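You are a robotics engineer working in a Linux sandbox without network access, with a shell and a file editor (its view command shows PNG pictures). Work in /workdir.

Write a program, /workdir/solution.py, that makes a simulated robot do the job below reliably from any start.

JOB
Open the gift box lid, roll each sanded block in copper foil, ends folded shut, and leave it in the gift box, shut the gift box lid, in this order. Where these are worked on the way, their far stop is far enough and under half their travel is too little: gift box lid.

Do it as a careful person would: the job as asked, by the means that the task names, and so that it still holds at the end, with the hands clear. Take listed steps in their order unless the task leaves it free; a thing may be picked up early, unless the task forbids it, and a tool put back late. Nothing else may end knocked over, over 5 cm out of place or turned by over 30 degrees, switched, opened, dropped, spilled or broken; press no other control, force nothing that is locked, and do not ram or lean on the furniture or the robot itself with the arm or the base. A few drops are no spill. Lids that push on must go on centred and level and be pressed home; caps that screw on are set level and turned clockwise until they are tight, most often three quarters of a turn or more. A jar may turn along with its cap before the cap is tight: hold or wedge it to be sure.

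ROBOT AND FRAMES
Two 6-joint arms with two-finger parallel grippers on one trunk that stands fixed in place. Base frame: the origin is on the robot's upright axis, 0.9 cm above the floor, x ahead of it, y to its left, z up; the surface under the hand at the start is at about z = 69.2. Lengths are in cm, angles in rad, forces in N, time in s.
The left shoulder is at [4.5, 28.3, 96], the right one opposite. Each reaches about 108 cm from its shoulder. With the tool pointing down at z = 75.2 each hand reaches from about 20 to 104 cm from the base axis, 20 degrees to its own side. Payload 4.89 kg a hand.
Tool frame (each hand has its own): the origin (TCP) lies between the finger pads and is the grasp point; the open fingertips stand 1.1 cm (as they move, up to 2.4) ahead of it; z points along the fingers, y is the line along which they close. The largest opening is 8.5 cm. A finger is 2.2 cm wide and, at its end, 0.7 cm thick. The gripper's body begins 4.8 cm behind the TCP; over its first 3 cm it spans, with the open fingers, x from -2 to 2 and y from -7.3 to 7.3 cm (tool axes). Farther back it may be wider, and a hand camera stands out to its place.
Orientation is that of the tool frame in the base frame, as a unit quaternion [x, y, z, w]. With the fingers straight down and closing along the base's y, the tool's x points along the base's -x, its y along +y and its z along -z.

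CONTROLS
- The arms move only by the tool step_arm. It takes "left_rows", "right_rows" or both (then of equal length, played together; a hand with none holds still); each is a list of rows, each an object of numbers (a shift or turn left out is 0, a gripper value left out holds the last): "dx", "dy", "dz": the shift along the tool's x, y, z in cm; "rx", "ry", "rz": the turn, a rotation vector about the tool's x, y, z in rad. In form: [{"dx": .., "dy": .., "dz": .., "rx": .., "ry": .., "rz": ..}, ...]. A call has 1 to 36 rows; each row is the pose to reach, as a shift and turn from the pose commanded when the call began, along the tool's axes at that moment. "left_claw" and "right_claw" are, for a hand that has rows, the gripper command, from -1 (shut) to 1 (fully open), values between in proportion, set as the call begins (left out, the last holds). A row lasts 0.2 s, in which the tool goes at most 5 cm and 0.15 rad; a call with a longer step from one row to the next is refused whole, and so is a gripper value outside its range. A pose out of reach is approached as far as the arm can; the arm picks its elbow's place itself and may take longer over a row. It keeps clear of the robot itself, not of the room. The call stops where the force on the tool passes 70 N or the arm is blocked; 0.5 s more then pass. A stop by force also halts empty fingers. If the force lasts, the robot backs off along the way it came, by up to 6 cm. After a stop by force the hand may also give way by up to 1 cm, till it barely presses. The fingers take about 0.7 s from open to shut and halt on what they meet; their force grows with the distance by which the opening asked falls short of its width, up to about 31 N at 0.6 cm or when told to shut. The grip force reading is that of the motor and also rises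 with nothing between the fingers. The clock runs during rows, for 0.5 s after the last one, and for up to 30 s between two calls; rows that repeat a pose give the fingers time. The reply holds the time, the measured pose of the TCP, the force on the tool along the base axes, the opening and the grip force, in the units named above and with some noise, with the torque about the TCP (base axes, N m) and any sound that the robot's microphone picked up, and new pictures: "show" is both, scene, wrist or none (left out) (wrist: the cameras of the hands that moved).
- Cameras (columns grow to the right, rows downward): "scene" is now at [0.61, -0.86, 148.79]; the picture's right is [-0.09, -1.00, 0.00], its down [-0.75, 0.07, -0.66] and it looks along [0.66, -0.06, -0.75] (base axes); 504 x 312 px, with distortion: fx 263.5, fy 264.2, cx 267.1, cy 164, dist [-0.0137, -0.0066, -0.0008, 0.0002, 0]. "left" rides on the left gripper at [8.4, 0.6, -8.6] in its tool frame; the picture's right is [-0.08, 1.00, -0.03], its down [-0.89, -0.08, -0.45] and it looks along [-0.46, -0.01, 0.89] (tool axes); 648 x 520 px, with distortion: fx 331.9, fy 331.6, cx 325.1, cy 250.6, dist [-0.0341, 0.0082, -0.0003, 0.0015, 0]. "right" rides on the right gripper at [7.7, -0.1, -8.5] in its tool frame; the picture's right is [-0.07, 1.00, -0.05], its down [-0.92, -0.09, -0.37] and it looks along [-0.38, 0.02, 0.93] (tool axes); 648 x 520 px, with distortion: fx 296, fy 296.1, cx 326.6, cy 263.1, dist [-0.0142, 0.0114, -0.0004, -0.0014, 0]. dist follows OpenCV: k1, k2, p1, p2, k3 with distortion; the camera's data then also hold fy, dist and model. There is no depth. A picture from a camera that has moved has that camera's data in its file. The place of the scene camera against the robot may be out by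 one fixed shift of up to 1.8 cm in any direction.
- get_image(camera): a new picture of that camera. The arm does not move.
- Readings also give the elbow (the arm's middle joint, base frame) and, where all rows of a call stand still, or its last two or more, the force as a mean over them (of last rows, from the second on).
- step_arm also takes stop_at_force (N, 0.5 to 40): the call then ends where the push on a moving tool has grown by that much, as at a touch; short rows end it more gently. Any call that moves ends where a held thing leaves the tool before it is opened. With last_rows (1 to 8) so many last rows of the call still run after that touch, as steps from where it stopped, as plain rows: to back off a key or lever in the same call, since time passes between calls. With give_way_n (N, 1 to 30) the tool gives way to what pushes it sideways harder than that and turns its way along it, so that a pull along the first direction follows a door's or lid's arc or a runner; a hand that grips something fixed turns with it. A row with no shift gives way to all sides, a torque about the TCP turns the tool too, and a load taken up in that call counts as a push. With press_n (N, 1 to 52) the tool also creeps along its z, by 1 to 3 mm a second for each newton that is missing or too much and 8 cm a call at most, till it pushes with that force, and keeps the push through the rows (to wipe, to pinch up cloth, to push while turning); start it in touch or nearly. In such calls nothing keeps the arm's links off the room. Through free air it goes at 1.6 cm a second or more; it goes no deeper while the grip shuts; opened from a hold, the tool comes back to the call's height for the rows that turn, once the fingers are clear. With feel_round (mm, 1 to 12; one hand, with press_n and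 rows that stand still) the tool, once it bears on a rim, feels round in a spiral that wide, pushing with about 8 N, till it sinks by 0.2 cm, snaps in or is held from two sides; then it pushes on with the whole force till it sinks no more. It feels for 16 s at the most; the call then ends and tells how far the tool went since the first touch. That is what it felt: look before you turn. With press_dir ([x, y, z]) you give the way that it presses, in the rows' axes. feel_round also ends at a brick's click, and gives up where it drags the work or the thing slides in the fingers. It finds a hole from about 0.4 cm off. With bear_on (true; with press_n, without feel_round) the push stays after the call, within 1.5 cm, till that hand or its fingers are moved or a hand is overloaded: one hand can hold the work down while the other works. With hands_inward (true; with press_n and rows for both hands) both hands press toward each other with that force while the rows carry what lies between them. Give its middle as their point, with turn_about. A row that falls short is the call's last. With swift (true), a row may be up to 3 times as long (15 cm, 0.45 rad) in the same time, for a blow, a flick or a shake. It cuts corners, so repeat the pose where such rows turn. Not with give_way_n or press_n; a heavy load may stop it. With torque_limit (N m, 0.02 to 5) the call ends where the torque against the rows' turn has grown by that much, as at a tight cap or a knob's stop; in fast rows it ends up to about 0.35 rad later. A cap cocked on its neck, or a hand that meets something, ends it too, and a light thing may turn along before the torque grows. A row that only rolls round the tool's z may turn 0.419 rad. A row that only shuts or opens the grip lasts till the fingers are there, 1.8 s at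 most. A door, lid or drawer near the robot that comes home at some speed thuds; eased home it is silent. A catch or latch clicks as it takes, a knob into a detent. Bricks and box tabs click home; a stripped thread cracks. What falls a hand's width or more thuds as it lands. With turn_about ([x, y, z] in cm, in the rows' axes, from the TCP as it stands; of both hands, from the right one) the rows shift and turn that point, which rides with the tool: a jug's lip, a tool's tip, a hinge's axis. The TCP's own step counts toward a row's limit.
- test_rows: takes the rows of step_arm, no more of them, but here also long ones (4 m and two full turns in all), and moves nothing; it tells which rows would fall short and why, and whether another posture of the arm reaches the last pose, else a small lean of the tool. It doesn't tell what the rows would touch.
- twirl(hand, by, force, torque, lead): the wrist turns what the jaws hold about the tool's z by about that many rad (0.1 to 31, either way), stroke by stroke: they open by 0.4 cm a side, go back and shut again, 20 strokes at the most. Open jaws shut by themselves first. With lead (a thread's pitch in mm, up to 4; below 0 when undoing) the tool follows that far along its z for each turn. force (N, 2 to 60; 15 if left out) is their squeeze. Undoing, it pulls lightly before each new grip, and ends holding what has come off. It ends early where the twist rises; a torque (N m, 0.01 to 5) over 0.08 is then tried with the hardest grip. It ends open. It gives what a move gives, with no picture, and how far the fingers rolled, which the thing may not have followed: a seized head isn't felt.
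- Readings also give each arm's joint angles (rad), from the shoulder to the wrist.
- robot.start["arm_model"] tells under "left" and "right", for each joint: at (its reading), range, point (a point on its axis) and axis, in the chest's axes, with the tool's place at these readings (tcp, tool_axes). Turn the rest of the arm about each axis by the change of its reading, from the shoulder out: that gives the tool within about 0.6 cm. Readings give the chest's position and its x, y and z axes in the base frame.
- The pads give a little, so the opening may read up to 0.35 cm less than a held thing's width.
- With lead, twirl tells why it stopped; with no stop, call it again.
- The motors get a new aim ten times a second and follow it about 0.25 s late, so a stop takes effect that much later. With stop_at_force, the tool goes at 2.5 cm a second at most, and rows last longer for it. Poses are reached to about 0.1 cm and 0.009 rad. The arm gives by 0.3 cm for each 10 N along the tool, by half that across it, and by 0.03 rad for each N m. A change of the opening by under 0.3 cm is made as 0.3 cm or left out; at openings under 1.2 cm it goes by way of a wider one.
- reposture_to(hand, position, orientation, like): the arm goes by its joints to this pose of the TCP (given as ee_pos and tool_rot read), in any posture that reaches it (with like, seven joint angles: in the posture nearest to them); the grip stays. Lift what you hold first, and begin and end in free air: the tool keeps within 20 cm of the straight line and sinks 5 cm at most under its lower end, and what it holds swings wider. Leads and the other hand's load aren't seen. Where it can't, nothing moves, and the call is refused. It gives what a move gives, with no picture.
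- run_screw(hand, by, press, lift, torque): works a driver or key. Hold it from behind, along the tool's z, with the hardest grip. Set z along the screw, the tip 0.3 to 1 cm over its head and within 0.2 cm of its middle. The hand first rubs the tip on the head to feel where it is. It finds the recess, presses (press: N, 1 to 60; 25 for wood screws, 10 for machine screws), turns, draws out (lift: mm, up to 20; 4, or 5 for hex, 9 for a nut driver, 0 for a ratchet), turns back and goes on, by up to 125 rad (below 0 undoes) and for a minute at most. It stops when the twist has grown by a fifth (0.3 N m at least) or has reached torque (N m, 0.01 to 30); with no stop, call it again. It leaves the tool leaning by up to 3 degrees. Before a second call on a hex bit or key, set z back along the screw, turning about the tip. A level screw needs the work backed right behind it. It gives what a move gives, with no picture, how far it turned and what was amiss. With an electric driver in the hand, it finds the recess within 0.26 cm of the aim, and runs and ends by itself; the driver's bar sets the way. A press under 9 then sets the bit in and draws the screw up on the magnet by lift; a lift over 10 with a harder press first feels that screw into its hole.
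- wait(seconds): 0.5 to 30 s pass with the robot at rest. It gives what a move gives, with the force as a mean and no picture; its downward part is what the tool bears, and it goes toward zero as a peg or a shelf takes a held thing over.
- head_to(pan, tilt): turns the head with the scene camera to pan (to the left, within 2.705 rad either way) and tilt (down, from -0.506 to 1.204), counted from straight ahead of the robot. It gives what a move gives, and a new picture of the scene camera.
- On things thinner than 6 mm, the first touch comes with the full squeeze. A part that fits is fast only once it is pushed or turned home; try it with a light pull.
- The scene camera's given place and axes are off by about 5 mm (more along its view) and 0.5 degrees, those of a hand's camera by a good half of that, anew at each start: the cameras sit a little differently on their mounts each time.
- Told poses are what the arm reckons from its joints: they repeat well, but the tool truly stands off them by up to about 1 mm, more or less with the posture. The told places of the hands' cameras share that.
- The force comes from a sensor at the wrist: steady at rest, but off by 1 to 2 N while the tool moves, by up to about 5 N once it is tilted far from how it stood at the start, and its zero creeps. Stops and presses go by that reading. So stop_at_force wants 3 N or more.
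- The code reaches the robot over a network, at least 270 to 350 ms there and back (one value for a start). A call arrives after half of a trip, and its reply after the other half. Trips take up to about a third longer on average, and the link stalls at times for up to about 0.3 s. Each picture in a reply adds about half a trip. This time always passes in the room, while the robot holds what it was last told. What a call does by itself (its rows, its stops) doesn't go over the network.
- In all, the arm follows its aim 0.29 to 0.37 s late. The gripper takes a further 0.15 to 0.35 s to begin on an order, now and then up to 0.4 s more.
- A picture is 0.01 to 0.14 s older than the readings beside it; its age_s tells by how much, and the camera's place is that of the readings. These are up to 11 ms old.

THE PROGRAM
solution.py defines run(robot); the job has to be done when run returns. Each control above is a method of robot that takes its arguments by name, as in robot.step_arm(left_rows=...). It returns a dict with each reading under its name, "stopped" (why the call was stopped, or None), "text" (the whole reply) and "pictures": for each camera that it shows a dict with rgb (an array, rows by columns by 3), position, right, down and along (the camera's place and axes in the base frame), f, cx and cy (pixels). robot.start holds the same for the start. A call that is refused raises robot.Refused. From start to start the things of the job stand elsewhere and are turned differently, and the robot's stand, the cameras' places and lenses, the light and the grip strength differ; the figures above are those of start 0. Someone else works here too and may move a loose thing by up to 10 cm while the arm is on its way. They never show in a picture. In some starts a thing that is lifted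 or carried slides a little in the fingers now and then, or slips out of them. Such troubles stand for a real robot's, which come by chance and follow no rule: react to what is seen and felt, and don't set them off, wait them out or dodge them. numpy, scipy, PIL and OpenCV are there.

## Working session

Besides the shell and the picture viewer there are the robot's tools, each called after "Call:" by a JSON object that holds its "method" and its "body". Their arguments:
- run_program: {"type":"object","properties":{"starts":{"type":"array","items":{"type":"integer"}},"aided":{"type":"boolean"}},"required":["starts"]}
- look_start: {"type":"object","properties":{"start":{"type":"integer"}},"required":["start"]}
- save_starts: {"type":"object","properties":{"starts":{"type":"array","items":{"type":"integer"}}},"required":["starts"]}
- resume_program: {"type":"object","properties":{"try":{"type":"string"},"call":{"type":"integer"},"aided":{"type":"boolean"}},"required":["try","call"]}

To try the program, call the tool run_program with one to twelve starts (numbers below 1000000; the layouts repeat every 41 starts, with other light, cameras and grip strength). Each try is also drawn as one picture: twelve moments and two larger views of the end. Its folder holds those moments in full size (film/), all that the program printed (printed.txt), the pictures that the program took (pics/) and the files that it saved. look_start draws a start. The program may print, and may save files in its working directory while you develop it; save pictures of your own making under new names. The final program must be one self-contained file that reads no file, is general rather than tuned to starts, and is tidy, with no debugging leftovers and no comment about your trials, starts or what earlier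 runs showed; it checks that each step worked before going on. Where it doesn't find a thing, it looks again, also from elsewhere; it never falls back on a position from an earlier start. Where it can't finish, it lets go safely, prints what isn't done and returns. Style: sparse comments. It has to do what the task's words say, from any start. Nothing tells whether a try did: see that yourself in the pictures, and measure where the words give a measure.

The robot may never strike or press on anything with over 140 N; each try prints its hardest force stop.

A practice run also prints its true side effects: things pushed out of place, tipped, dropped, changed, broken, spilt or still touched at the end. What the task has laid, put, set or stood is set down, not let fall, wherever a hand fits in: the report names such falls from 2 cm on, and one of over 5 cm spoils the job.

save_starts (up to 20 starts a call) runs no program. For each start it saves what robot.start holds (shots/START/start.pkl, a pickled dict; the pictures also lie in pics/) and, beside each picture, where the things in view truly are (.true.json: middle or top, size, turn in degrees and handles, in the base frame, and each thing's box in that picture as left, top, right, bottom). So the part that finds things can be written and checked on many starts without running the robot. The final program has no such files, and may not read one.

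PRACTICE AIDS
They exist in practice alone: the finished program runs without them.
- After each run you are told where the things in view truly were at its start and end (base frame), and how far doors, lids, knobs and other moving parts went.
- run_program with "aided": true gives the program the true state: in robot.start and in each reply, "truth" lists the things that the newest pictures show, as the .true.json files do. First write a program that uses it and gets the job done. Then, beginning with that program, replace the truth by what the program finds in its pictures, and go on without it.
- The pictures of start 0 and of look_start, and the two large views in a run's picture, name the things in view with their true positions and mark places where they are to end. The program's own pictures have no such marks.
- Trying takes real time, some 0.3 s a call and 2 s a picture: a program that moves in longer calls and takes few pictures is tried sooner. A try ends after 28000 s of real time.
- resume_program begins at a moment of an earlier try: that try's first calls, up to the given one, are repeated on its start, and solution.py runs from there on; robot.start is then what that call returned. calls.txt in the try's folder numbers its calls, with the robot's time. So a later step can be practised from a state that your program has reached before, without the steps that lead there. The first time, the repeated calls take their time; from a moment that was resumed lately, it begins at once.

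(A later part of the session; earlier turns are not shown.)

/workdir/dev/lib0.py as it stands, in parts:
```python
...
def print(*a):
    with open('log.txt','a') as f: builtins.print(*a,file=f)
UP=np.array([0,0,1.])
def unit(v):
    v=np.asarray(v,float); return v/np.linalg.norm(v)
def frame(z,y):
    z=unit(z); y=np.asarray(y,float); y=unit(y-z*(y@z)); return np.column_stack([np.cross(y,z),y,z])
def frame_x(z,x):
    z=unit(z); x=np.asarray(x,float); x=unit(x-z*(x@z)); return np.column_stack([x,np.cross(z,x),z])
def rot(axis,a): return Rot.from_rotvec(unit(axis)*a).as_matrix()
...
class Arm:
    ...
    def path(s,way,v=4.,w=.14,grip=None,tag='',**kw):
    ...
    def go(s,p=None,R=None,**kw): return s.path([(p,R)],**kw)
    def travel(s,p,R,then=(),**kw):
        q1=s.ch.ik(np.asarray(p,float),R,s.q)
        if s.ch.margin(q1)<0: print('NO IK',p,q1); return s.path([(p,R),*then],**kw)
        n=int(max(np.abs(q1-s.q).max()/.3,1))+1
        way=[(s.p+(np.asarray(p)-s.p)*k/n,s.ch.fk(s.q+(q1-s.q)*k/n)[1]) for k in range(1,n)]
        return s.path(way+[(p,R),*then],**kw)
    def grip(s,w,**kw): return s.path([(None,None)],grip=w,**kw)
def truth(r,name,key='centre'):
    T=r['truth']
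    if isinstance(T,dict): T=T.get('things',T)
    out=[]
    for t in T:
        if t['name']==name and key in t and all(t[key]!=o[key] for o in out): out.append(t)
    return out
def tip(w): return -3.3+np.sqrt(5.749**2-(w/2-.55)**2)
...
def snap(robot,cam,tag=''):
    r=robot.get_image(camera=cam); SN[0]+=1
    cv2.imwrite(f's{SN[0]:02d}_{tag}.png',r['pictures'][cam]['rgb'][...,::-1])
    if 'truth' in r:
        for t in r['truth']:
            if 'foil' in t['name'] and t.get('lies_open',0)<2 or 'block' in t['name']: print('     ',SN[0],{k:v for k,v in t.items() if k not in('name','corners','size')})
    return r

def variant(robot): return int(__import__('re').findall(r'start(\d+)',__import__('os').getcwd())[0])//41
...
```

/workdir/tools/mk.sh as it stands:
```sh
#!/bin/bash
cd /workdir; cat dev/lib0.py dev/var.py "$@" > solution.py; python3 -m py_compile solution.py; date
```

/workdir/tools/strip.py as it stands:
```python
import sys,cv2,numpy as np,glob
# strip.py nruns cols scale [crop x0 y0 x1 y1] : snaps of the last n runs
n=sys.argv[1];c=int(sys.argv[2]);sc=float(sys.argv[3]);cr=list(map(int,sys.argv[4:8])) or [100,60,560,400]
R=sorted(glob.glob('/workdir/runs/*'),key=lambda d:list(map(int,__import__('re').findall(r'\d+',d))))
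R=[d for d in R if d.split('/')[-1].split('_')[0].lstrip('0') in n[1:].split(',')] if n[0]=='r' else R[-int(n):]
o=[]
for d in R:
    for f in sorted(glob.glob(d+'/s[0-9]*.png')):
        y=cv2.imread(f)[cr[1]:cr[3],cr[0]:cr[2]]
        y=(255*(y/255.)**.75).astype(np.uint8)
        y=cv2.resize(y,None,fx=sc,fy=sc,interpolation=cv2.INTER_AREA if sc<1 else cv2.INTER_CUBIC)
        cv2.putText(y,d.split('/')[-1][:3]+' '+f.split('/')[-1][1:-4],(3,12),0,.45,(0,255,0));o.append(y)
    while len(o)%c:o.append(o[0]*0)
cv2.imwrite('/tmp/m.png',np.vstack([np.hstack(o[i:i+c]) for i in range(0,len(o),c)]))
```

```bash
cd /workdir && for d in runs/027_*; do echo $d; grep -E "LIFT|TEXT|NO IK" $d/log.txt | cut -c1-230; done
```

```text
runs/027_start102
LIFT -0.0 75.0 [78.9, 7.6, 74.6] [-0.13, 0.99, 0.0] [-1.4 -1.3  0.8] [0.3, 0.0, -0.3] [0.09, -0.04, -0.03] [ 0.09 -0.06 -0.03] 0.0 []
LIFT -0.0 75.0 [79.1, 7.6, 74.7] [-0.14, 0.99, 0.0] [-16.1  -3.1   2.9] [13.2, 2.6, 1.0] [0.03, 0.02, -0.11] [-0.38 -0.16 -0.02] 0.0 []
LIFT -0.0 75.0 [79.1, 7.5, 74.7] [-0.14, 0.99, 0.0] [-22.7  -4.    3.7] [22.2, 4.9, 3.1] [0.06, 0.0, -0.14] [-0.66 -0.22 -0.05] 0.0 []
LIFT -0.0 75.0 [79.1, 7.5, 74.7] [-0.14, 0.99, 0.0] [-31.3  -3.7   5.1] [31.7, 6.8, 4.9] [0.06, 0.06, -0.1] [-0.91 -0.33 -0.02] 0.0 []
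LIFT -0.0 75.0 [79.1, 7.4, 74.6] [-0.14, 0.99, 0.0] [-40.3  -4.8   6.3] [40.8, 7.5, 6.5] [0.07, 0.11, -0.12] [-1.2  -0.4  -0.01] 0.0 []
LIFT -0.0 75.0 [79.1, 7.4, 74.7] [-0.14, 0.99, 0.0] [-50.3  -5.6   7.9] [50.3, 9.2, 7.1] [0.05, 0.15, -0.15] [-1.5  -0.49 -0.01] 0.0 []
LIFT -0.0 75.0 [79.1, 7.4, 74.6] [-0.14, 0.99, 0.0] [-55.8  -5.8   8.2] [54.6, 10.9, 7.7] [0.03, 0.13, -0.18] [-1.65 -0.57 -0.02] 0.0 []
LIFT 0.2 75.1 [78.8, 7.3, 74.6] [-0.16, 0.99, 0.0] [-46.2  -8.8  -5.6] [46.3, 8.0, 10.2] [0.33, 0.24, 0.02] [-1.47 -0.53 -0.54] 0.0 []
LIFT 0.1 75.4 [78.8, 7.3, 74.6] [-0.15, 0.99, 0.0] [-48.5  -7.5  -4.5] [48.0, 8.6, 9.3] [0.26, 0.2, -0.12] [-1.52 -0.49 -0.45] 0.0 []
LIFT -0.0 75.3 [78.9, 7.2, 74.6] [-0.13, 0.99, 0.0] [-47.   -6.9  -6.8] [46.8, 6.1, 10.1] [0.08, 0.47, 0.22] [-1.48 -0.33 -0.63] 0.0 []
LIFT -0.0 75.4 [78.9, 7.2, 74.6] [-0.13, 0.99, 0.0] [-46.1  -6.2  -6.7] [46.2, 5.1, 10.2] [0.15, 0.59, 0.38] [-1.52 -0.34 -0.58] 0.0 []
LIFT -0.0 75.4 [79.0, 7.2, 74.6] [-0.12, 0.99, 0.0] [-46.   -6.5  -6.7] [45.5, 4.8, 10.6] [0.17, 0.55, 0.35] [-1.53 -0.32 -0.62] 0.0 []
LIFT -0.0 75.3 [79.0, 7.2, 74.6] [-0.11, 0.99, 0.0] [-45.4  -5.8  -5.9] [44.3, 3.8, 10.5] [0.15, 0.66, 0.29] [-1.53 -0.3  -0.69] 0.0 []
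LIFT -0.0 75.4 [79.0, 7.2, 74.6] [-0.11, 0.99, 0.0] [-44.1  -5.9  -6.8] [44.8, 4.2, 11.1] [0.14, 0.67, 0.25] [-1.53 -0.34 -0.67] 0.0 []
LIFT -0.0 75.5 [79.0, 7.2, 74.6] [-0.1, 0.99, 0.0] [-44.9  -6.9  -5.4] [44.2, 4.7, 10.4] [0.22, 0.65, -0.01] [-1.55 -0.34 -0.65] 0.0 []
LIFT 0.0 75.5 [79.0, 7.2, 74.6] [-0.1, 1.0, 0.0] [-45.5  -7.4  -4.9] [44.8, 4.9, 10.5] [0.33, 0.6, 0.06] [-1.57 -0.31 -0.59] 0.0 []
LIFT 0.0 75.8 [79.0, 7.6, 74.6] [-0.13, 0.99, 0.0] [-0.1 -1.   0.3] [-0.2, 0.0, -0.3] [0.11, 0.09, 0.1] [ 0.16 -0.03 -0.06] 0.0 []
LIFT -0.0 75.0 [78.9, 7.6, 74.6] [-0.14, 0.99, 0.0] [-0.4 -0.7  1. ] [-0.5, -0.2, 0.2] [0.07, 0.08, 0.07] [ 0.08 -0.02 -0.05] 0.0 []
runs/027_start143
   TEXT ["stopped in row 5 (left hand): the force on the tool changed by as much as was asked; the commanded pose now lies on the row's line, as far along as the tool got"]
LIFT -0.0 75.0 [78.9, 7.5, 74.6] [-0.13, 0.99, 0.0] [-1.1  0.7  1.4] [0.2, 0.2, 0.4] [-0.06, -0.12, 0.01] [0. 0. 0.] 6.04 ['stopped in row 5 (left hand): the force on the tool changed by as much as was as']
   TEXT []
LIFT -0.0 75.0 [82.6, 8.0, 74.6] [-0.14, 0.99, 0.0] [-4.3 -0.4  6.6] [0.1, 0.3, 0.3] [-0.04, -0.1, -0.01] [0. 0. 0.] 6.08 []
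   TEXT []
LIFT -0.0 75.0 [82.4, 7.9, 74.6] [-0.14, 0.99, 0.0] [-0.4  0.2  4.8] [0.3, 0.5, 0.2] [0.06, -0.09, -0.1] [0. 0. 0.] 6.08 []
   TEXT []
LIFT -0.0 75.0 [85.9, 16.5, 74.6] [-0.65, 0.76, 0.0] [-2.3 -3.   5.8] [0.3, 0.3, 0.4] [0.08, -0.1, -0.07] [0. 0. 0.] 6.08 []
LIFT -0.0 75.0 [85.9, 16.5, 74.6] [-0.65, 0.76, 0.0] [-0.7  0.2 -0.5] [0.2, 0.1, -0.3] [-0.02, -0.1, -0.01] [ 0.09  0.14 -0.31] 6.04 []
runs/027_start20
LIFT -0.0 75.0 [78.9, 7.5, 74.6] [-0.13, 0.99, 0.0] [-1.8 -0.5  1.5] [0.6, 0.3, -0.1] [-0.06, 0.0, -0.06] [ 0.06  0.02 -0.  ] 0.0 []
LIFT -0.0 75.0 [79.0, 7.6, 74.6] [-0.14, 0.99, 0.0] [-12.3  -2.3   1.6] [10.6, 2.5, 1.1] [-0.05, 0.06, -0.07] [-0.28 -0.15 -0.02] 0.0 []
LIFT -0.0 75.0 [79.0, 7.5, 74.7] [-0.14, 0.99, 0.0] [-18.8  -2.9   2.9] [19.1, 3.9, 2.9] [-0.04, 0.07, -0.06] [-0.57 -0.27 -0.02] 0.0 []
LIFT -0.0 75.0 [79.0, 7.5, 74.6] [-0.15, 0.99, 0.0] [-28.9  -2.9   3.8] [28.6, 6.0, 4.3] [-0.09, 0.06, -0.13] [-0.87 -0.35 -0.01] 0.0 []
LIFT -0.0 75.0 [79.0, 7.5, 74.7] [-0.15, 0.99, 0.0] [-37.4  -4.8   4.4] [38.2, 8.2, 5.9] [-0.08, 0.09, -0.16] [-1.16 -0.44 -0.02] 0.0 []
LIFT -0.0 75.0 [79.0, 7.4, 74.6] [-0.15, 0.99, 0.0] [-46.6  -5.4   5.9] [47.3, 9.2, 7.0] [-0.1, 0.17, -0.16] [-1.46 -0.54 -0.01] 0.0 []
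LIFT -0.0 75.0 [78.9, 7.4, 74.6] [-0.15, 0.99, 0.0] [-51.7  -6.2   6.2] [51.7, 11.6, 7.4] [-0.09, 0.17, -0.17] [-1.62 -0.59 -0.01] 0.0 []
LIFT -0.0 75.0 [78.9, 7.4, 74.6] [-0.15, 0.99, 0.0] [-54.6  -6.1   6.3] [54.7, 12.4, 8.8] [-0.1, 0.19, -0.2] [-1.72 -0.64 -0.01] 0.0 []
LIFT -0.0 75.0 [78.9, 7.4, 74.6] [-0.16, 0.99, 0.0] [-61.   -6.    7.5] [60.7, 12.0, 8.9] [-0.1, 0.2, -0.18] [-1.87 -0.71 -0.02] 0.0 []
LIFT -0.0 75.0 [78.7, 7.2, 74.6] [-0.17, 0.99, 0.0] [-55.5  -8.9  -3.2] [52.7, 7.2, 9.8] [0.14, 0.32, 0.33] [-1.78 -0.58 -0.43] 0.0 []
LIFT -0.0 75.0 [78.7, 7.2, 74.6] [-0.16, 0.99, 0.0] [-53.2  -8.3  -3.1] [52.5, 6.7, 10.5] [0.1, 0.51, 0.4] [-1.79 -0.54 -0.49] 0.0 []
LIFT -0.0 75.0 [78.8, 7.2, 74.6] [-0.15, 0.99, 0.0] [-53.7  -7.8  -4.2] [52.7, 6.2, 10.1] [0.21, 0.43, 0.46] [-1.78 -0.5  -0.52] 0.0 []
LIFT -0.0 75.0 [78.8, 7.2, 74.6] [-0.13, 0.99, 0.0] [-54.1  -6.1  -6.1] [52.5, 5.1, 9.9] [0.22, 0.58, 0.49] [-1.77 -0.41 -0.56] 0.0 []
LIFT -0.0 75.0 [78.8, 7.2, 74.6] [-0.13, 0.99, 0.0] [-53.3  -5.9  -4.8] [51.8, 4.5, 10.3] [0.16, 0.53, 0.39] [-1.78 -0.36 -0.6 ] 0.0 []
LIFT -0.0 75.0 [78.8, 7.2, 74.6] [-0.12, 0.99, 0.0] [-53.3  -5.8  -4.7] [52.4, 4.5, 9.4] [0.21, 0.56, 0.4] [-1.81 -0.35 -0.63] 0.0 []
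LIFT 0.0 75.1 [78.9, 7.2, 74.6] [-0.12, 0.99, 0.0] [-52.5  -6.   -6.1] [51.4, 4.3, 9.9] [0.31, 0.55, 0.35] [-1.81 -0.37 -0.6 ] 0.0 []
LIFT 0.1 75.2 [78.9, 7.2, 74.6] [-0.11, 0.99, 0.0] [-51.9  -5.6  -5.5] [51.9, 5.3, 10.2] [0.36, 0.54, 0.21] [-1.81 -0.4  -0.55] 0.0 []
LIFT 0.2 75.3 [78.9, 7.2, 74.6] [-0.11, 0.99, 0.0] [-51.5  -7.1  -4.1] [49.4, 5.4, 10.4] [0.33, 0.62, 0.11] [-1.85 -0.38 -0.54] 0.0 []
LIFT -0.0 75.0 [78.7, 7.4, 74.6] [-0.16, 0.99, 0.0] [-1.4 -0.3  1.8] [0.4, 0.2, 0.2] [0.08, 0.11, 0.08] [ 0.01 -0.02 -0.  ] 0.0 []
LIFT -0.0 75.0 [78.7, 7.4, 74.6] [-0.16, 0.99, 0.0] [-1.6 -0.3  2. ] [-0.3, -0.1, 0.4] [0.09, 0.11, 0.09] [ 0.05 -0.05  0.06] 0.0 []
runs/027_start61
LIFT -0.0 75.0 [78.9, 7.5, 74.6] [-0.13, 0.99, 0.0] [ 4.9  3.1 -3.3] [0.0, 0.1, -0.5] [-0.11, 0.17, 0.11] [0.02 0.01 0.01] 0.0 []
LIFT -0.0 75.0 [78.9, 7.5, 74.6] [-0.13, 0.99, 0.0] [-2.4  2.3 -2.6] [5.8, 1.3, -0.3] [-0.08, 0.15, 0.14] [-0.15 -0.08  0.01] 0.0 []
LIFT -0.0 75.0 [79.0, 7.5, 74.7] [-0.13, 0.99, 0.0] [-10.7   1.5  -1.6] [16.2, 1.4, 1.7] [-0.13, 0.24, 0.2] [-0.4  -0.13  0.01] 0.0 []
LIFT -0.0 75.0 [79.0, 7.5, 74.7] [-0.13, 0.99, 0.0] [-20.1   2.3  -0.2] [25.5, 3.6, 3.5] [-0.11, 0.28, 0.28] [-0.72 -0.18  0.01] 0.0 []
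LIFT -0.0 75.0 [79.0, 7.4, 74.7] [-0.13, 0.99, 0.0] [-28.8   1.5   0.8] [34.7, 5.1, 5.0] [-0.07, 0.36, 0.37] [-0.98 -0.3   0.01] 0.0 []
LIFT -0.0 75.0 [79.0, 7.4, 74.7] [-0.13, 0.99, 0.0] [-38.8   1.5   2. ] [44.7, 7.2, 7.5] [-0.11, 0.42, 0.42] [-1.27 -0.36  0.02] 0.0 []
LIFT -0.0 75.0 [79.0, 7.3, 74.7] [-0.13, 0.99, 0.0] [-47.4   1.3   2.3] [52.7, 8.6, 9.4] [-0.1, 0.51, 0.53] [-1.57 -0.45  0.02] 0.0 []
LIFT -0.0 75.0 [79.0, 7.3, 74.7] [-0.13, 0.99, 0.0] [-50.    0.2   2.7] [57.4, 7.9, 10.6] [-0.12, 0.52, 0.53] [-1.71 -0.48  0.03] 0.0 []
LIFT -0.0 75.0 [79.0, 7.2, 74.7] [-0.13, 0.99, 0.0] [-56.3   0.7   3.5] [61.1, 9.9, 11.0] [-0.18, 0.59, 0.57] [-1.87 -0.52  0.03] 0.0 []
LIFT -0.0 75.0 [79.0, 7.2, 74.8] [-0.13, 0.99, 0.0] [-54.6  -2.8   1.6] [61.8, 9.0, 10.7] [-0.01, 0.66, 0.48] [-1.88 -0.51 -0.05] 0.0 []
LIFT -0.0 75.0 [78.9, 7.2, 74.7] [-0.13, 0.99, 0.0] [-54.4  -3.8  -0.5] [61.2, 8.0, 10.7] [-0.06, 0.71, 0.37] [-1.9  -0.53 -0.1 ] 0.0 []
LIFT -0.0 75.0 [78.9, 7.2, 74.7] [-0.13, 0.99, 0.0] [-52.   -4.8  -3.1] [60.5, 9.1, 10.6] [-0.05, 0.77, 0.31] [-1.91 -0.5  -0.17] 0.0 []
LIFT -0.0 75.0 [78.9, 7.2, 74.7] [-0.13, 0.99, 0.0] [-53.5  -5.4  -1.5] [60.6, 9.1, 10.2] [-0.16, 0.93, 0.12] [-1.92 -0.48 -0.24] 0.0 []
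LIFT 0.0 75.0 [78.9, 7.2, 74.7] [-0.13, 0.99, 0.0] [-53.2  -6.8  -3.3] [60.5, 8.3, 10.1] [-0.16, 0.97, -0.01] [-1.93 -0.49 -0.31] 0.0 []
LIFT -0.0 75.0 [78.9, 7.2, 74.7] [-0.13, 0.99, 0.0] [-52.2  -7.6  -5.7] [59.5, 8.6, 10.3] [-0.27, 1.01, -0.16] [-1.92 -0.49 -0.38] 0.0 []
LIFT -0.0 75.0 [78.9, 7.2, 74.7] [-0.13, 0.99, 0.0] [-51.1  -8.1  -8.1] [59.1, 8.5, 10.0] [-0.25, 1.05, -0.27] [-1.97 -0.46 -0.42] 0.0 []
LIFT -0.0 75.0 [78.8, 7.2, 74.6] [-0.13, 0.99, 0.0] [-51.3  -7.9  -7.7] [57.7, 7.9, 9.3] [-0.24, 0.99, -0.35] [-2.01 -0.47 -0.49] 0.0 []
LIFT -0.0 75.0 [78.8, 7.2, 74.6] [-0.13, 0.99, 0.0] [-52.2  -7.7 -10.1] [57.8, 8.7, 9.1] [-0.31, 1.04, -0.54] [-2.01 -0.45 -0.55] 0.0 []
LIFT -0.0 75.0 [78.8, 7.6, 74.6] [-0.14, 0.99, 0.0] [ 5.4  1.4 -2.7] [-0.1, 0.5, 0.3] [-0.22, 0.28, -0.23] [0.07 0.06 0.08] 0.0 []
LIFT -0.0 75.0 [78.8, 7.6, 74.6] [-0.14, 0.99, 0.0] [ 5.4  1.6 -3. ] [-0.5, 0.4, -0.4] [-0.24, 0.26, -0.26] [0.07 0.03 0.04] 0.0 []
```

```bash
cd /workdir && cat > dev/e18.py <<'E'
def run(robot):
    V=variant(robot)
    L=Arm(robot,'left');R=Arm(robot,'right')
    def state(r):
        lid=truth(r,'gift box lid')[0]
        pv=np.array(lid['pivot']);ax=unit(lid['axis']);f=np.cross(UP,ax)
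        return pv,f,np.cross(f,UP),lid['now']
    pv,f,a,_=state(robot.start);z0=pv[2]-4.67
    if a[1]<0:a=-a
    P=lambda x,z,s=0:pv*[1,1,0]+f*x+a*s+UP*(z0+z)
    sg=1 if V<3 else -1
    Q=frame_x(-UP,f);c=Q@[1.1,0,tip(7)]
    R.travel(P(-2,14,4*sg)-c,Q,[(P(-2,3,4*sg)-c,None)],grip=7)
    R.go(P(.3,3,4*sg)-c,v=.5)
    Q=frame_x(-UP-f*np.tan(.7),UP);Q=Q@rot(UP,-.785)
    n=Q.T@(UP-f);cc=np.array([1.1*np.sign(n[0]),.75*np.sign(n[1]),tip(0)])
    at=lambda x,z,s:(P(x,z,s)-Q@cc,Q)
    L.travel(*at(17,12,4*sg),[at(16,4,4*sg)],grip=0,v=3)
    L.path([at(13.7,4,4*sg)],v=.5)
    for s in [(0.8,3,4.2),(5,6,6.6),(7,7.5,8.1)][V%3]:
        out=[]
        for z in (2.,2.4,2.8,3.2,3.6,4.,4.4,4.8,5.2):
            L.path([(L.p+f*1.2,Q),at(14.7,z,s*sg),at(14.3,z,s*sg),at(13.9,z,s*sg),at(13.5,z,s*sg)],v=1.3)
            k=L.mp+L.mR@cc-P(0,0);b=np.array(L.r['right_ee_pos'])+c-P(0,0)
            lid=truth(L.r,'gift box lid')[0]
            print('PROBE s %.2f z %.2f x %.2f F %.1f'%(k@a,k[2],(k-b)@f,np.array(L.r['right_force'])@-f),lid['pivot'],lid['axis'],lid['handles'])
    L.go(L.p+f*3);R.go(R.p-f*2)
E
tools/mk.sh dev/e18.py
```

```text
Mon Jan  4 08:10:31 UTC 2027
```

Call:
{"method": "run_program", "body": {"starts": [20,61,102,143,184,225], "aided": true}}

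```text
start 20: the program ran to its end; ended at 74 s after 33 calls; force stops 0; side effects: none; picture: runs/028_start20/film.png
truly, at the start (base frame, cm): gift box lid middle [71.9, 6.6, 75.3], turned to -0.0 degrees (shut 0.0, open 175.0); gift box top [72.0, 6.6, 70.2], turned -83.0 degrees; copper foil sheet middle [49.5, 20.6, 70.0], its own corners [[40.7, 29.8, 70.2], [41.3, 10.8, 70.2], [58.2, 11.4, 70.2], [57.6, 30.4, 70.2]], 100% lying open; copper foil sheet middle [50.3, -2.4, 70.0], its own corners [[41.5, 6.9, 70.2], [42.1, -12.1, 70.2], [59.1, -11.6, 70.2], [58.4, 7.4, 70.2]], 100% lying open; sanded block middle [55.8, 35.5, 70.8], turned -14.0 degrees; sanded block middle [65.9, -14.5, 70.8], turned 0.0 degrees
truly, at the end (base frame, cm): gift box lid middle [71.6, 6.6, 75.3], turned to -0.0 degrees (shut 0.0, open 175.0); gift box top [71.7, 6.6, 70.2], turned -83.0 degrees; copper foil sheet middle [49.5, 20.6, 70.0], its own corners [[40.7, 29.8, 70.2], [41.3, 10.8, 70.2], [58.2, 11.4, 70.2], [57.6, 30.4, 70.2]], 100% lying open; copper foil sheet middle [50.3, -2.4, 70.0], its own corners [[41.5, 6.9, 70.2], [42.1, -12.1, 70.2], [59.1, -11.6, 70.2], [58.4, 7.4, 70.2]], 100% lying open; sanded block middle [55.8, 35.5, 70.8], turned -14.0 degrees; gift box middle [71.5, 6.6, 72.3], turned -83.0 degrees
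truly, parts that move: gift box lid turns from 0 (shut) to 175 (open) degrees: -0 at the start, -0 to -0 on the way, -0 at the end

start 61: the program ran to its end; ended at 73 s after 33 calls; force stops 0; side effects: none; picture: runs/028_start61/film.png
truly, at the start (base frame, cm): gift box lid middle [71.9, 6.6, 75.3], turned to -0.0 degrees (shut 0.0, open 175.0); gift box top [72.0, 6.6, 70.2], turned -83.0 degrees; copper foil sheet middle [49.5, 20.6, 70.0], its own corners [[40.7, 29.8, 70.2], [41.3, 10.8, 70.2], [58.2, 11.4, 70.2], [57.6, 30.4, 70.2]], 100% lying open; copper foil sheet middle [50.3, -2.4, 70.0], its own corners [[41.5, 6.9, 70.2], [42.1, -12.1, 70.2], [59.1, -11.6, 70.2], [58.4, 7.4, 70.2]], 100% lying open; sanded block middle [55.8, 35.5, 70.8], turned -14.0 degrees; sanded block middle [65.9, -14.5, 70.8], turned 0.0 degrees; gift box middle [71.8, 6.6, 72.3], turned -83.0 degrees
truly, at the end (base frame, cm): gift box lid middle [71.6, 6.8, 75.3], turned to -0.0 degrees (shut 0.0, open 175.0); gift box top [71.7, 6.8, 70.2], turned -83.0 degrees; copper foil sheet middle [49.5, 20.6, 70.0], its own corners [[40.7, 29.8, 70.2], [41.3, 10.8, 70.2], [58.2, 11.4, 70.2], [57.6, 30.4, 70.2]], 100% lying open; copper foil sheet middle [50.3, -2.4, 70.0], its own corners [[41.5, 6.9, 70.2], [42.1, -12.1, 70.2], [59.1, -11.6, 70.2], [58.4, 7.4, 70.2]], 100% lying open; sanded block middle [55.8, 35.5, 70.8], turned -14.0 degrees; sanded block middle [65.9, -14.5, 70.8], turned 0.0 degrees; gift box middle [71.5, 6.8, 72.3], turned -83.0 degrees
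truly, parts that move: gift box lid turns from 0 (shut) to 175 (open) degrees: -0 at the start, -0 to -0 on the way, -0 at the end

start 102: the program ran to its end; ended at 73 s after 33 calls; force stops 0; side effects: none; picture: runs/028_start102/film.png
truly, at the start (base frame, cm): gift box lid middle [71.9, 6.6, 75.3], turned to -0.0 degrees (shut 0.0, open 175.0); gift box top [72.0, 6.6, 70.2], turned -83.0 degrees; copper foil sheet middle [49.5, 20.6, 70.0], its own corners [[40.7, 29.8, 70.2], [41.3, 10.8, 70.2], [58.2, 11.4, 70.2], [57.6, 30.4, 70.2]], 100% lying open; copper foil sheet middle [50.3, -2.4, 70.0], its own corners [[41.5, 6.9, 70.2], [42.1, -12.1, 70.2], [59.1, -11.6, 70.2], [58.4, 7.4, 70.2]], 100% lying open; sanded block middle [55.8, 35.5, 70.8], turned -14.0 degrees; sanded block middle [65.9, -14.5, 70.8], turned 0.0 degrees
truly, at the end (base frame, cm): gift box lid middle [71.7, 6.3, 75.3], turned to -0.0 degrees (shut 0.0, open 175.0); gift box top [71.8, 6.3, 70.2], turned -83.0 degrees; copper foil sheet middle [49.5, 20.6, 70.0], its own corners [[40.7, 29.8, 70.2], [41.3, 10.8, 70.2], [58.2, 11.4, 70.2], [57.6, 30.4, 70.2]], 100% lying open; copper foil sheet middle [50.3, -2.4, 70.0], its own corners [[41.5, 6.9, 70.2], [42.1, -12.1, 70.2], [59.1, -11.6, 70.2], [58.4, 7.4, 70.2]], 100% lying open; sanded block middle [55.8, 35.5, 70.8], turned -14.0 degrees; gift box middle [71.6, 6.3, 72.3], turned -83.0 degrees
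truly, parts that move: gift box lid turns from 0 (shut) to 175 (open) degrees: -0 at the start, -0 to -0 on the way, -0 at the end

start 143: the program ran to its end; ended at 72 s after 33 calls; force stops 0; side effects: none; picture: runs/028_start143/film.png
truly, at the start (base frame, cm): gift box lid middle [71.9, 6.6, 75.3], turned to -0.0 degrees (shut 0.0, open 175.0); gift box top [72.0, 6.6, 70.2], turned -83.0 degrees; copper foil sheet middle [49.5, 20.6, 70.0], its own corners [[40.7, 29.8, 70.2], [41.3, 10.8, 70.2], [58.2, 11.4, 70.2], [57.6, 30.4, 70.2]], 100% lying open; copper foil sheet middle [50.3, -2.4, 70.0], its own corners [[41.5, 6.9, 70.2], [42.1, -12.1, 70.2], [59.1, -11.6, 70.2], [58.4, 7.4, 70.2]], 100% lying open; sanded block middle [55.8, 35.5, 70.8], turned -14.0 degrees; sanded block middle [65.9, -14.5, 70.8], turned 0.0 degrees; gift box middle [71.8, 6.6, 72.3], turned -83.0 degrees
truly, at the end (base frame, cm): gift box lid middle [71.7, 6.6, 75.3], turned to -0.0 degrees (shut 0.0, open 175.0); gift box top [71.8, 6.6, 70.2], turned -83.0 degrees; copper foil sheet middle [49.5, 20.6, 70.0], its own corners [[40.7, 29.8, 70.2], [41.3, 10.8, 70.2], [58.2, 11.4, 70.2], [57.6, 30.4, 70.2]], 100% lying open; copper foil sheet middle [50.3, -2.4, 70.0], its own corners [[41.5, 6.9, 70.2], [42.1, -12.1, 70.2], [59.1, -11.6, 70.2], [58.4, 7.4, 70.2]], 100% lying open; sanded block middle [55.8, 35.5, 70.8], turned -14.0 degrees; sanded block middle [65.9, -14.5, 70.8], turned 0.0 degrees; gift box middle [71.6, 6.6, 72.3], turned -83.0 degrees
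truly, parts that move: gift box lid turns from 0 (shut) to 175 (open) degrees: -0 at the start, -0 to -0 on the way, -0 at the end

start 184: the program ran to its end; ended at 72 s after 33 calls; force stops 0; side effects: none; picture: runs/028_start184/film.png
truly, at the start (base frame, cm): gift box lid middle [71.9, 6.6, 75.3], turned to -0.0 degrees (shut 0.0, open 175.0); gift box top [72.0, 6.6, 70.2], turned -83.0 degrees; copper foil sheet middle [49.5, 20.6, 70.0], its own corners [[40.7, 29.8, 70.2], [41.3, 10.8, 70.2], [58.2, 11.4, 70.2], [57.6, 30.4, 70.2]], 100% lying open; copper foil sheet middle [50.3, -2.4, 70.0], its own corners [[41.5, 6.9, 70.2], [42.1, -12.1, 70.2], [59.1, -11.6, 70.2], [58.4, 7.4, 70.2]], 100% lying open; sanded block middle [55.8, 35.5, 70.8], turned -14.0 degrees; sanded block middle [65.9, -14.5, 70.8], turned 0.0 degrees; gift box middle [71.8, 6.6, 72.3], turned -83.0 degrees
truly, at the end (base frame, cm): gift box lid middle [71.7, 6.4, 75.3], turned to -0.0 degrees (shut 0.0, open 175.0); gift box top [71.8, 6.4, 70.2], turned -83.0 degrees; copper foil sheet middle [49.5, 20.6, 70.0], its own corners [[40.7, 29.8, 70.2], [41.3, 10.8, 70.2], [58.2, 11.4, 70.2], [57.6, 30.4, 70.2]], 100% lying open; copper foil sheet middle [50.3, -2.4, 70.0], its own corners [[41.5, 6.9, 70.2], [42.1, -12.1, 70.2], [59.1, -11.6, 70.2], [58.4, 7.4, 70.2]], 100% lying open; sanded block middle [55.8, 35.5, 70.8], turned -14.0 degrees; sanded block middle [65.9, -14.5, 70.8], turned 0.0 degrees; gift box middle [71.6, 6.4, 72.3], turned -83.0 degrees
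truly, parts that move: gift box lid turns from 0 (shut) to 175 (open) degrees: -0 at the start, -0 to -0 on the way, -0 at the end

start 225: the program ran to its end; ended at 70 s after 33 calls; force stops 0; side effects: none; picture: runs/028_start225/film.png
truly, at the start (base frame, cm): gift box lid middle [71.9, 6.6, 75.3], turned to -0.0 degrees (shut 0.0, open 175.0); gift box top [72.0, 6.6, 70.2], turned -83.0 degrees; copper foil sheet middle [49.5, 20.6, 70.0], its own corners [[40.7, 29.8, 70.2], [41.3, 10.8, 70.2], [58.2, 11.4, 70.2], [57.6, 30.4, 70.2]], 100% lying open; copper foil sheet middle [50.3, -2.4, 70.0], its own corners [[41.5, 6.9, 70.2], [42.1, -12.1, 70.2], [59.1, -11.6, 70.2], [58.4, 7.4, 70.2]], 100% lying open; sanded block middle [55.8, 35.5, 70.8], turned -14.0 degrees; sanded block middle [65.9, -14.5, 70.8], turned 0.0 degrees
truly, at the end (base frame, cm): gift box lid middle [71.6, 6.8, 75.3], turned to -0.0 degrees (shut 0.0, open 175.0); gift box top [71.7, 6.9, 70.2], turned -82.0 degrees; copper foil sheet middle [49.5, 20.6, 70.0], its own corners [[40.7, 29.8, 70.2], [41.3, 10.8, 70.2], [58.2, 11.4, 70.2], [57.6, 30.4, 70.2]], 100% lying open; copper foil sheet middle [50.3, -2.4, 70.0], its own corners [[41.5, 6.9, 70.2], [42.1, -12.1, 70.2], [59.1, -11.6, 70.2], [58.4, 7.4, 70.2]], 100% lying open; sanded block middle [55.8, 35.5, 70.8], turned -14.0 degrees; sanded block middle [65.9, -14.5, 70.8], turned 0.0 degrees; gift box middle [71.5, 6.8, 72.3], turned -82.0 degrees
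truly, parts that move: gift box lid turns from 0 (shut) to 175 (open) degrees: -0 at the start, -0 to -0 on the way, -0 at the end
```

```bash
cd /workdir && for d in runs/028_start{20,61,102,143,184,225}; do echo $d; grep -E "TEXT|NO IK" $d/log.txt | cut -c1-200;  grep PROBE $d/log.txt | awk '{printf "%s%s:%s(%d) ", (NR%9==1?"s="$3" ":""),$5,$7,$9; if(NR%9==0) print $10,$11,$13}'; done
```

```text
runs/028_start20
NO IK [81.45283212 11.86955926 85.56442003] None
   TEXT []
s=0.73 2.02:13.20(1) 2.38:13.22(1) 2.83:13.22(1) 3.19:13.24(2) 3.59:13.25(1) 4.04:13.26(2) 4.43:13.30(2) 4.80:13.41(4) 5.22:13.39(4) [78.7, 7.5, [-0.13,
s=3.00 1.97:13.21(1) 2.42:13.24(1) 2.81:13.23(2) 3.21:13.24(1) 3.66:13.28(1) 4.03:13.29(1) 4.37:13.29(2) 4.79:13.40(4) 5.24:13.42(2) [78.7, 7.5, [-0.12,
s=4.14 2.02:13.23(0) 2.45:13.23(0) 2.83:13.23(0) 3.18:13.26(0) 3.59:13.27(1) 4.01:13.31(0) 4.38:13.32(0) 4.84:13.40(3) 5.21:13.41(3) [78.7, 7.5, [-0.12,
runs/028_start61
NO IK [81.45283212 11.86955926 85.56442003] None
   TEXT []
s=5.03 2.02:13.25(2) 2.40:13.25(2) 2.80:13.28(2) 3.20:13.31(2) 3.61:13.34(3) 4.02:13.40(3) 4.35:13.40(3) 4.82:13.45(4) 5.28:13.42(5) [78.6, 7.7, [-0.11,
s=5.98 2.01:13.26(0) 2.43:13.28(2) 2.78:13.45(3) 3.20:13.59(6) 3.65:13.72(8) 3.98:13.74(9) 4.40:13.77(8) 4.82:13.77(8) 5.38:13.51(4) [78.7, 7.7, [-0.12,
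s=6.52 2.01:13.27(1) 2.39:13.41(3) 2.79:13.60(6) 3.20:13.63(6) 3.61:13.77(7) 4.06:13.75(8) 4.36:13.79(7) 4.81:13.80(8) 5.39:13.45(3) [78.7, 7.7, [-0.12,
runs/028_start102
NO IK [81.45283212 11.86955926 85.56442003] None
   TEXT []
s=7.05 1.94:13.24(1) 2.36:13.29(2) 2.75:13.53(5) 3.17:13.58(5) 3.56:13.58(6) 4.00:13.61(7) 4.40:13.58(8) 4.80:13.44(4) 5.18:13.45(4) [78.8, 7.4, [-0.12,
s=7.47 1.99:13.23(1) 2.42:13.22(1) 2.78:13.27(1) 3.21:13.32(2) 3.61:13.31(2) 3.98:13.30(1) 4.36:13.31(2) 4.80:13.41(3) 5.20:13.41(3) [78.8, 7.3, [-0.12,
s=8.11 1.98:13.25(1) 2.42:13.27(0) 2.80:13.27(0) 3.18:13.27(1) 3.61:13.30(1) 4.04:13.32(0) 4.39:13.32(2) 4.81:13.40(3) 5.21:13.40(3) [78.8, 7.2, [-0.12,
runs/028_start143
s=-0.78 2.01:13.26(0) 2.42:13.27(0) 2.79:13.29(0) 3.21:13.27(0) 3.57:13.27(0) 4.03:13.30(0) 4.38:13.32(0) 4.85:13.42(2) 5.23:13.41(1) [78.7, 7.5, [-0.13,
s=-3.02 1.97:13.24(0) 2.41:13.29(0) 2.85:13.30(0) 3.21:13.31(0) 3.64:13.28(0) 3.98:13.30(0) 4.42:13.31(0) 4.81:13.42(2) 5.24:13.44(2) [78.7, 7.5, [-0.13,
s=-4.21 1.99:13.30(0) 2.42:13.30(0) 2.83:13.33(0) 3.22:13.31(0) 3.66:13.34(0) 4.04:13.35(0) 4.41:13.33(0) 4.81:13.44(2) 5.21:13.43(2) [78.7, 7.5, [-0.13,
runs/028_start184
s=-5.01 2.05:13.29(0) 2.43:13.29(0) 2.77:13.45(4) 3.18:13.53(5) 3.55:13.54(4) 3.93:13.54(5) 4.40:13.52(5) 4.83:13.44(4) 5.22:13.44(4) [78.7, 7.3, [-0.13,
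s=-6.03 2.02:13.24(0) 2.43:13.29(1) 2.78:13.49(4) 3.14:13.54(4) 3.60:13.68(7) 3.97:13.72(7) 4.39:13.69(6) 4.86:13.69(7) 5.35:13.50(4) [78.7, 7.3, [-0.13,
s=-6.67 2.06:13.28(0) 2.48:13.29(0) 2.83:13.33(1) 3.19:13.53(4) 3.60:13.70(7) 4.02:13.71(6) 4.44:13.70(6) 4.77:13.73(5) 5.31:13.57(3) [78.8, 7.3, [-0.13,
runs/028_start225
s=-7.02 2.00:13.27(1) 2.35:13.27(0) 2.76:13.30(1) 3.19:13.32(1) 3.53:13.41(2) 3.96:13.50(3) 4.35:13.45(3) 4.77:13.46(3) 5.20:13.47(4) [78.7, 7.7, [-0.13,
s=-7.54 2.00:13.27(1) 2.40:13.28(0) 2.78:13.28(1) 3.15:13.32(1) 3.56:13.32(1) 3.95:13.34(1) 4.40:13.37(1) 4.78:13.46(2) 5.17:13.45(2) [78.7, 7.8, [-0.13,
s=-8.12 1.97:13.26(0) 2.39:13.29(0) 2.80:13.29(0) 3.22:13.32(0) 3.58:13.31(0) 3.99:13.35(0) 4.45:13.35(1) 4.84:13.47(3) 5.21:13.45(3) [78.6, 7.8, [-0.13,
```

```bash
cd /workdir; python3 tools/strip.py r27 2 1.6 160 200 520 480
```

```text
(no output)
```

View /tmp/m.png

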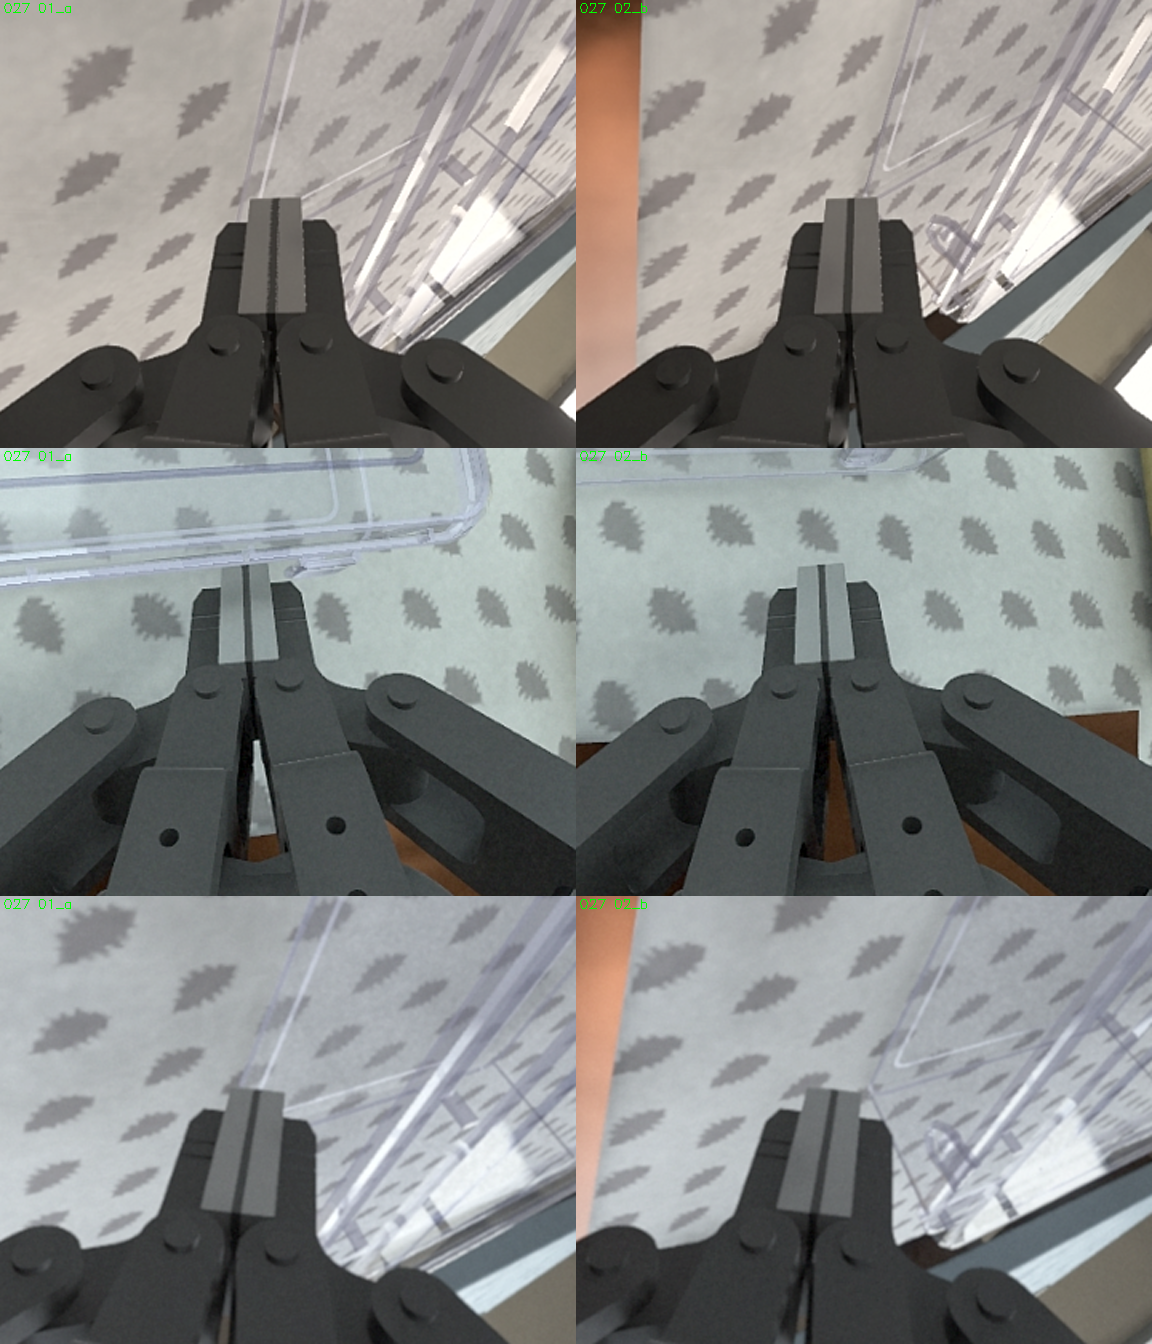

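```bash
cd /workdir && cat > dev/e19.py <<'E'
def run(robot):
    V=variant(robot)
    L=Arm(robot,'left');R=Arm(robot,'right')
    X=np.array([1.,0,0]);Y=np.array([0,1.,0])
    if V==0:
        T=np.array([60,5,95.])
        Q=frame_x(Y*np.cos(.4)+UP*np.sin(.4),UP)
        L.travel(T+Y*8,frame(-UP,X),grip=0)
        R.grip(8.5)
        cam=T-Y*16
        R.travel(cam-Q@[7.7,0,-8.5],Q)
        for i,(Z,w) in enumerate([(frame_x(-UP,Y),0),(frame_x(-UP,-X),0),(frame_x(-UP,-X+Y),0),(frame_x(-UP,Y),3),(frame_x(-UP,Y),8.5)]):
            L.travel(T,Z,grip=w);L.go();snap(robot,'right',str(i))
        return
    z0=truth(robot.start,'gift box lid')[0]['pivot'][2]-4.67
    T=np.array([72,28,z0])
    L.travel(T+UP*10,frame(-UP,Y),grip=0)
    for tw,lean in [[(0,0),(0,.3),(0,.6),(0,.8),(.785,.5),(.785,.8)],[(1.57,0),(1.57,.2),(1.57,.35),(1.57,.5),(1.57,.65),(1.57,.8)]][V-1]:
        Q=frame(-UP+X*np.tan(lean),Y)@rot(UP,tw)
        L.go(T+UP*3-Q@[0,0,2.4],Q);L.go(T+UP*(.5+lean*1.3)-Q@[0,0,2.4],Q)
        L.go(L.p-UP*1.5,v=.08,stop_at_force=3)
        print('TOUCH',tw,lean,round(L.mp[2]-z0,2),np.round(L.mR.T@-UP,3),L.f)
    L.go(L.p+UP*4)
E
tools/mk.sh dev/e19.py
```

```text
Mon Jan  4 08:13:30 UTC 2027
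```

Call:
{"method": "run_program", "body": {"starts": [20,61,102], "aided": true}}

```text
start 20: the program ran to its end; ended at 32 s after 18 calls; force stops 0; side effects: none; picture: runs/029_start20/film.png
truly, at the start (base frame, cm): gift box lid middle [71.9, 6.6, 75.3], turned to -0.0 degrees (shut 0.0, open 175.0); gift box top [72.0, 6.6, 70.2], turned -83.0 degrees; copper foil sheet middle [49.5, 20.6, 70.0], its own corners [[40.7, 29.8, 70.2], [41.3, 10.8, 70.2], [58.2, 11.4, 70.2], [57.6, 30.4, 70.2]], 100% lying open; copper foil sheet middle [50.3, -2.4, 70.0], its own corners [[41.5, 6.9, 70.2], [42.1, -12.1, 70.2], [59.1, -11.6, 70.2], [58.4, 7.4, 70.2]], 100% lying open; sanded block middle [55.8, 35.5, 70.8], turned -14.0 degrees; sanded block middle [65.9, -14.5, 70.8], turned 0.0 degrees
truly, at the end (base frame, cm): gift box lid middle [71.9, 6.6, 75.3], turned to -0.0 degrees (shut 0.0, open 175.0); copper foil sheet middle [49.5, 20.6, 70.0], its own corners [[40.7, 29.8, 70.2], [41.3, 10.8, 70.2], [58.2, 11.4, 70.2], [57.6, 30.4, 70.2]], 100% lying open; copper foil sheet middle [50.3, -2.4, 70.0], its own corners [[41.5, 6.9, 70.2], [42.1, -12.1, 70.2], [59.1, -11.6, 70.2], [58.4, 7.4, 70.2]], 100% lying open; sanded block middle [55.8, 35.5, 70.8], turned -14.0 degrees; sanded block middle [65.9, -14.5, 70.8], turned 0.0 degrees; gift box middle [71.8, 6.6, 72.3], turned -83.0 degrees
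truly, parts that move: gift box lid turns from 0 (shut) to 175 (open) degrees: -0 at the start, -0 to -0 on the way, -0 at the end

start 61: the program ran to its end; ended at 40 s after 20 calls; force stops 0; side effects: none; picture: runs/029_start61/film.png
truly, at the start (base frame, cm): gift box lid middle [71.9, 6.6, 75.3], turned to -0.0 degrees (shut 0.0, open 175.0); gift box top [72.0, 6.6, 70.2], turned -83.0 degrees; copper foil sheet middle [49.5, 20.6, 70.0], its own corners [[40.7, 29.8, 70.2], [41.3, 10.8, 70.2], [58.2, 11.4, 70.2], [57.6, 30.4, 70.2]], 100% lying open; copper foil sheet middle [50.3, -2.4, 70.0], its own corners [[41.5, 6.9, 70.2], [42.1, -12.1, 70.2], [59.1, -11.6, 70.2], [58.4, 7.4, 70.2]], 100% lying open; sanded block middle [55.8, 35.5, 70.8], turned -14.0 degrees; sanded block middle [65.9, -14.5, 70.8], turned 0.0 degrees; gift box middle [71.8, 6.6, 72.3], turned -83.0 degrees
truly, at the end (base frame, cm): gift box lid middle [71.9, 6.6, 75.3], turned to -0.0 degrees (shut 0.0, open 175.0); gift box top [72.0, 6.6, 70.2], turned -83.0 degrees; copper foil sheet middle [49.5, 20.6, 70.0], its own corners [[40.7, 29.8, 70.2], [41.3, 10.8, 70.2], [58.2, 11.4, 70.2], [57.6, 30.4, 70.2]], 100% lying open; copper foil sheet middle [50.3, -2.4, 70.0], its own corners [[41.5, 6.9, 70.2], [42.1, -12.1, 70.2], [59.1, -11.6, 70.2], [58.4, 7.4, 70.2]], 100% lying open; sanded block middle [55.8, 35.5, 70.8], turned -14.0 degrees; sanded block middle [65.9, -14.5, 70.8], turned 0.0 degrees; gift box middle [71.8, 6.6, 72.3], turned -83.0 degrees
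truly, parts that move: gift box lid turns from 0 (shut) to 175 (open) degrees: -0 at the start, -0 to -0 on the way, -0 at the end

start 102: the program ran to its end; ended at 44 s after 20 calls; force stops 0; side effects: none; picture: runs/029_start102/film.png
truly, at the start (base frame, cm): gift box lid middle [71.9, 6.6, 75.3], turned to -0.0 degrees (shut 0.0, open 175.0); gift box top [72.0, 6.6, 70.2], turned -83.0 degrees; copper foil sheet middle [49.5, 20.6, 70.0], its own corners [[40.7, 29.8, 70.2], [41.3, 10.8, 70.2], [58.2, 11.4, 70.2], [57.6, 30.4, 70.2]], 100% lying open; copper foil sheet middle [50.3, -2.4, 70.0], its own corners [[41.5, 6.9, 70.2], [42.1, -12.1, 70.2], [59.1, -11.6, 70.2], [58.4, 7.4, 70.2]], 100% lying open; sanded block middle [55.8, 35.5, 70.8], turned -14.0 degrees; sanded block middle [65.9, -14.5, 70.8], turned 0.0 degrees
truly, at the end (base frame, cm): gift box lid middle [71.9, 6.6, 75.3], turned to -0.0 degrees (shut 0.0, open 175.0); gift box top [72.0, 6.6, 70.2], turned -83.0 degrees; copper foil sheet middle [49.5, 20.6, 70.0], its own corners [[40.7, 29.8, 70.2], [41.3, 10.8, 70.2], [58.2, 11.4, 70.2], [57.6, 30.4, 70.2]], 100% lying open; copper foil sheet middle [50.3, -2.4, 70.0], its own corners [[41.5, 6.9, 70.2], [42.1, -12.1, 70.2], [59.1, -11.6, 70.2], [58.4, 7.4, 70.2]], 100% lying open; sanded block middle [55.8, 35.5, 70.8], turned -14.0 degrees; sanded block middle [65.9, -14.5, 70.8], turned 0.0 degrees; gift box middle [71.8, 6.6, 72.3], turned -83.0 degrees
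truly, parts that move: gift box lid turns from 0 (shut) to 175 (open) degrees: -0 at the start, -0 to -0 on the way, -0 at the end
```

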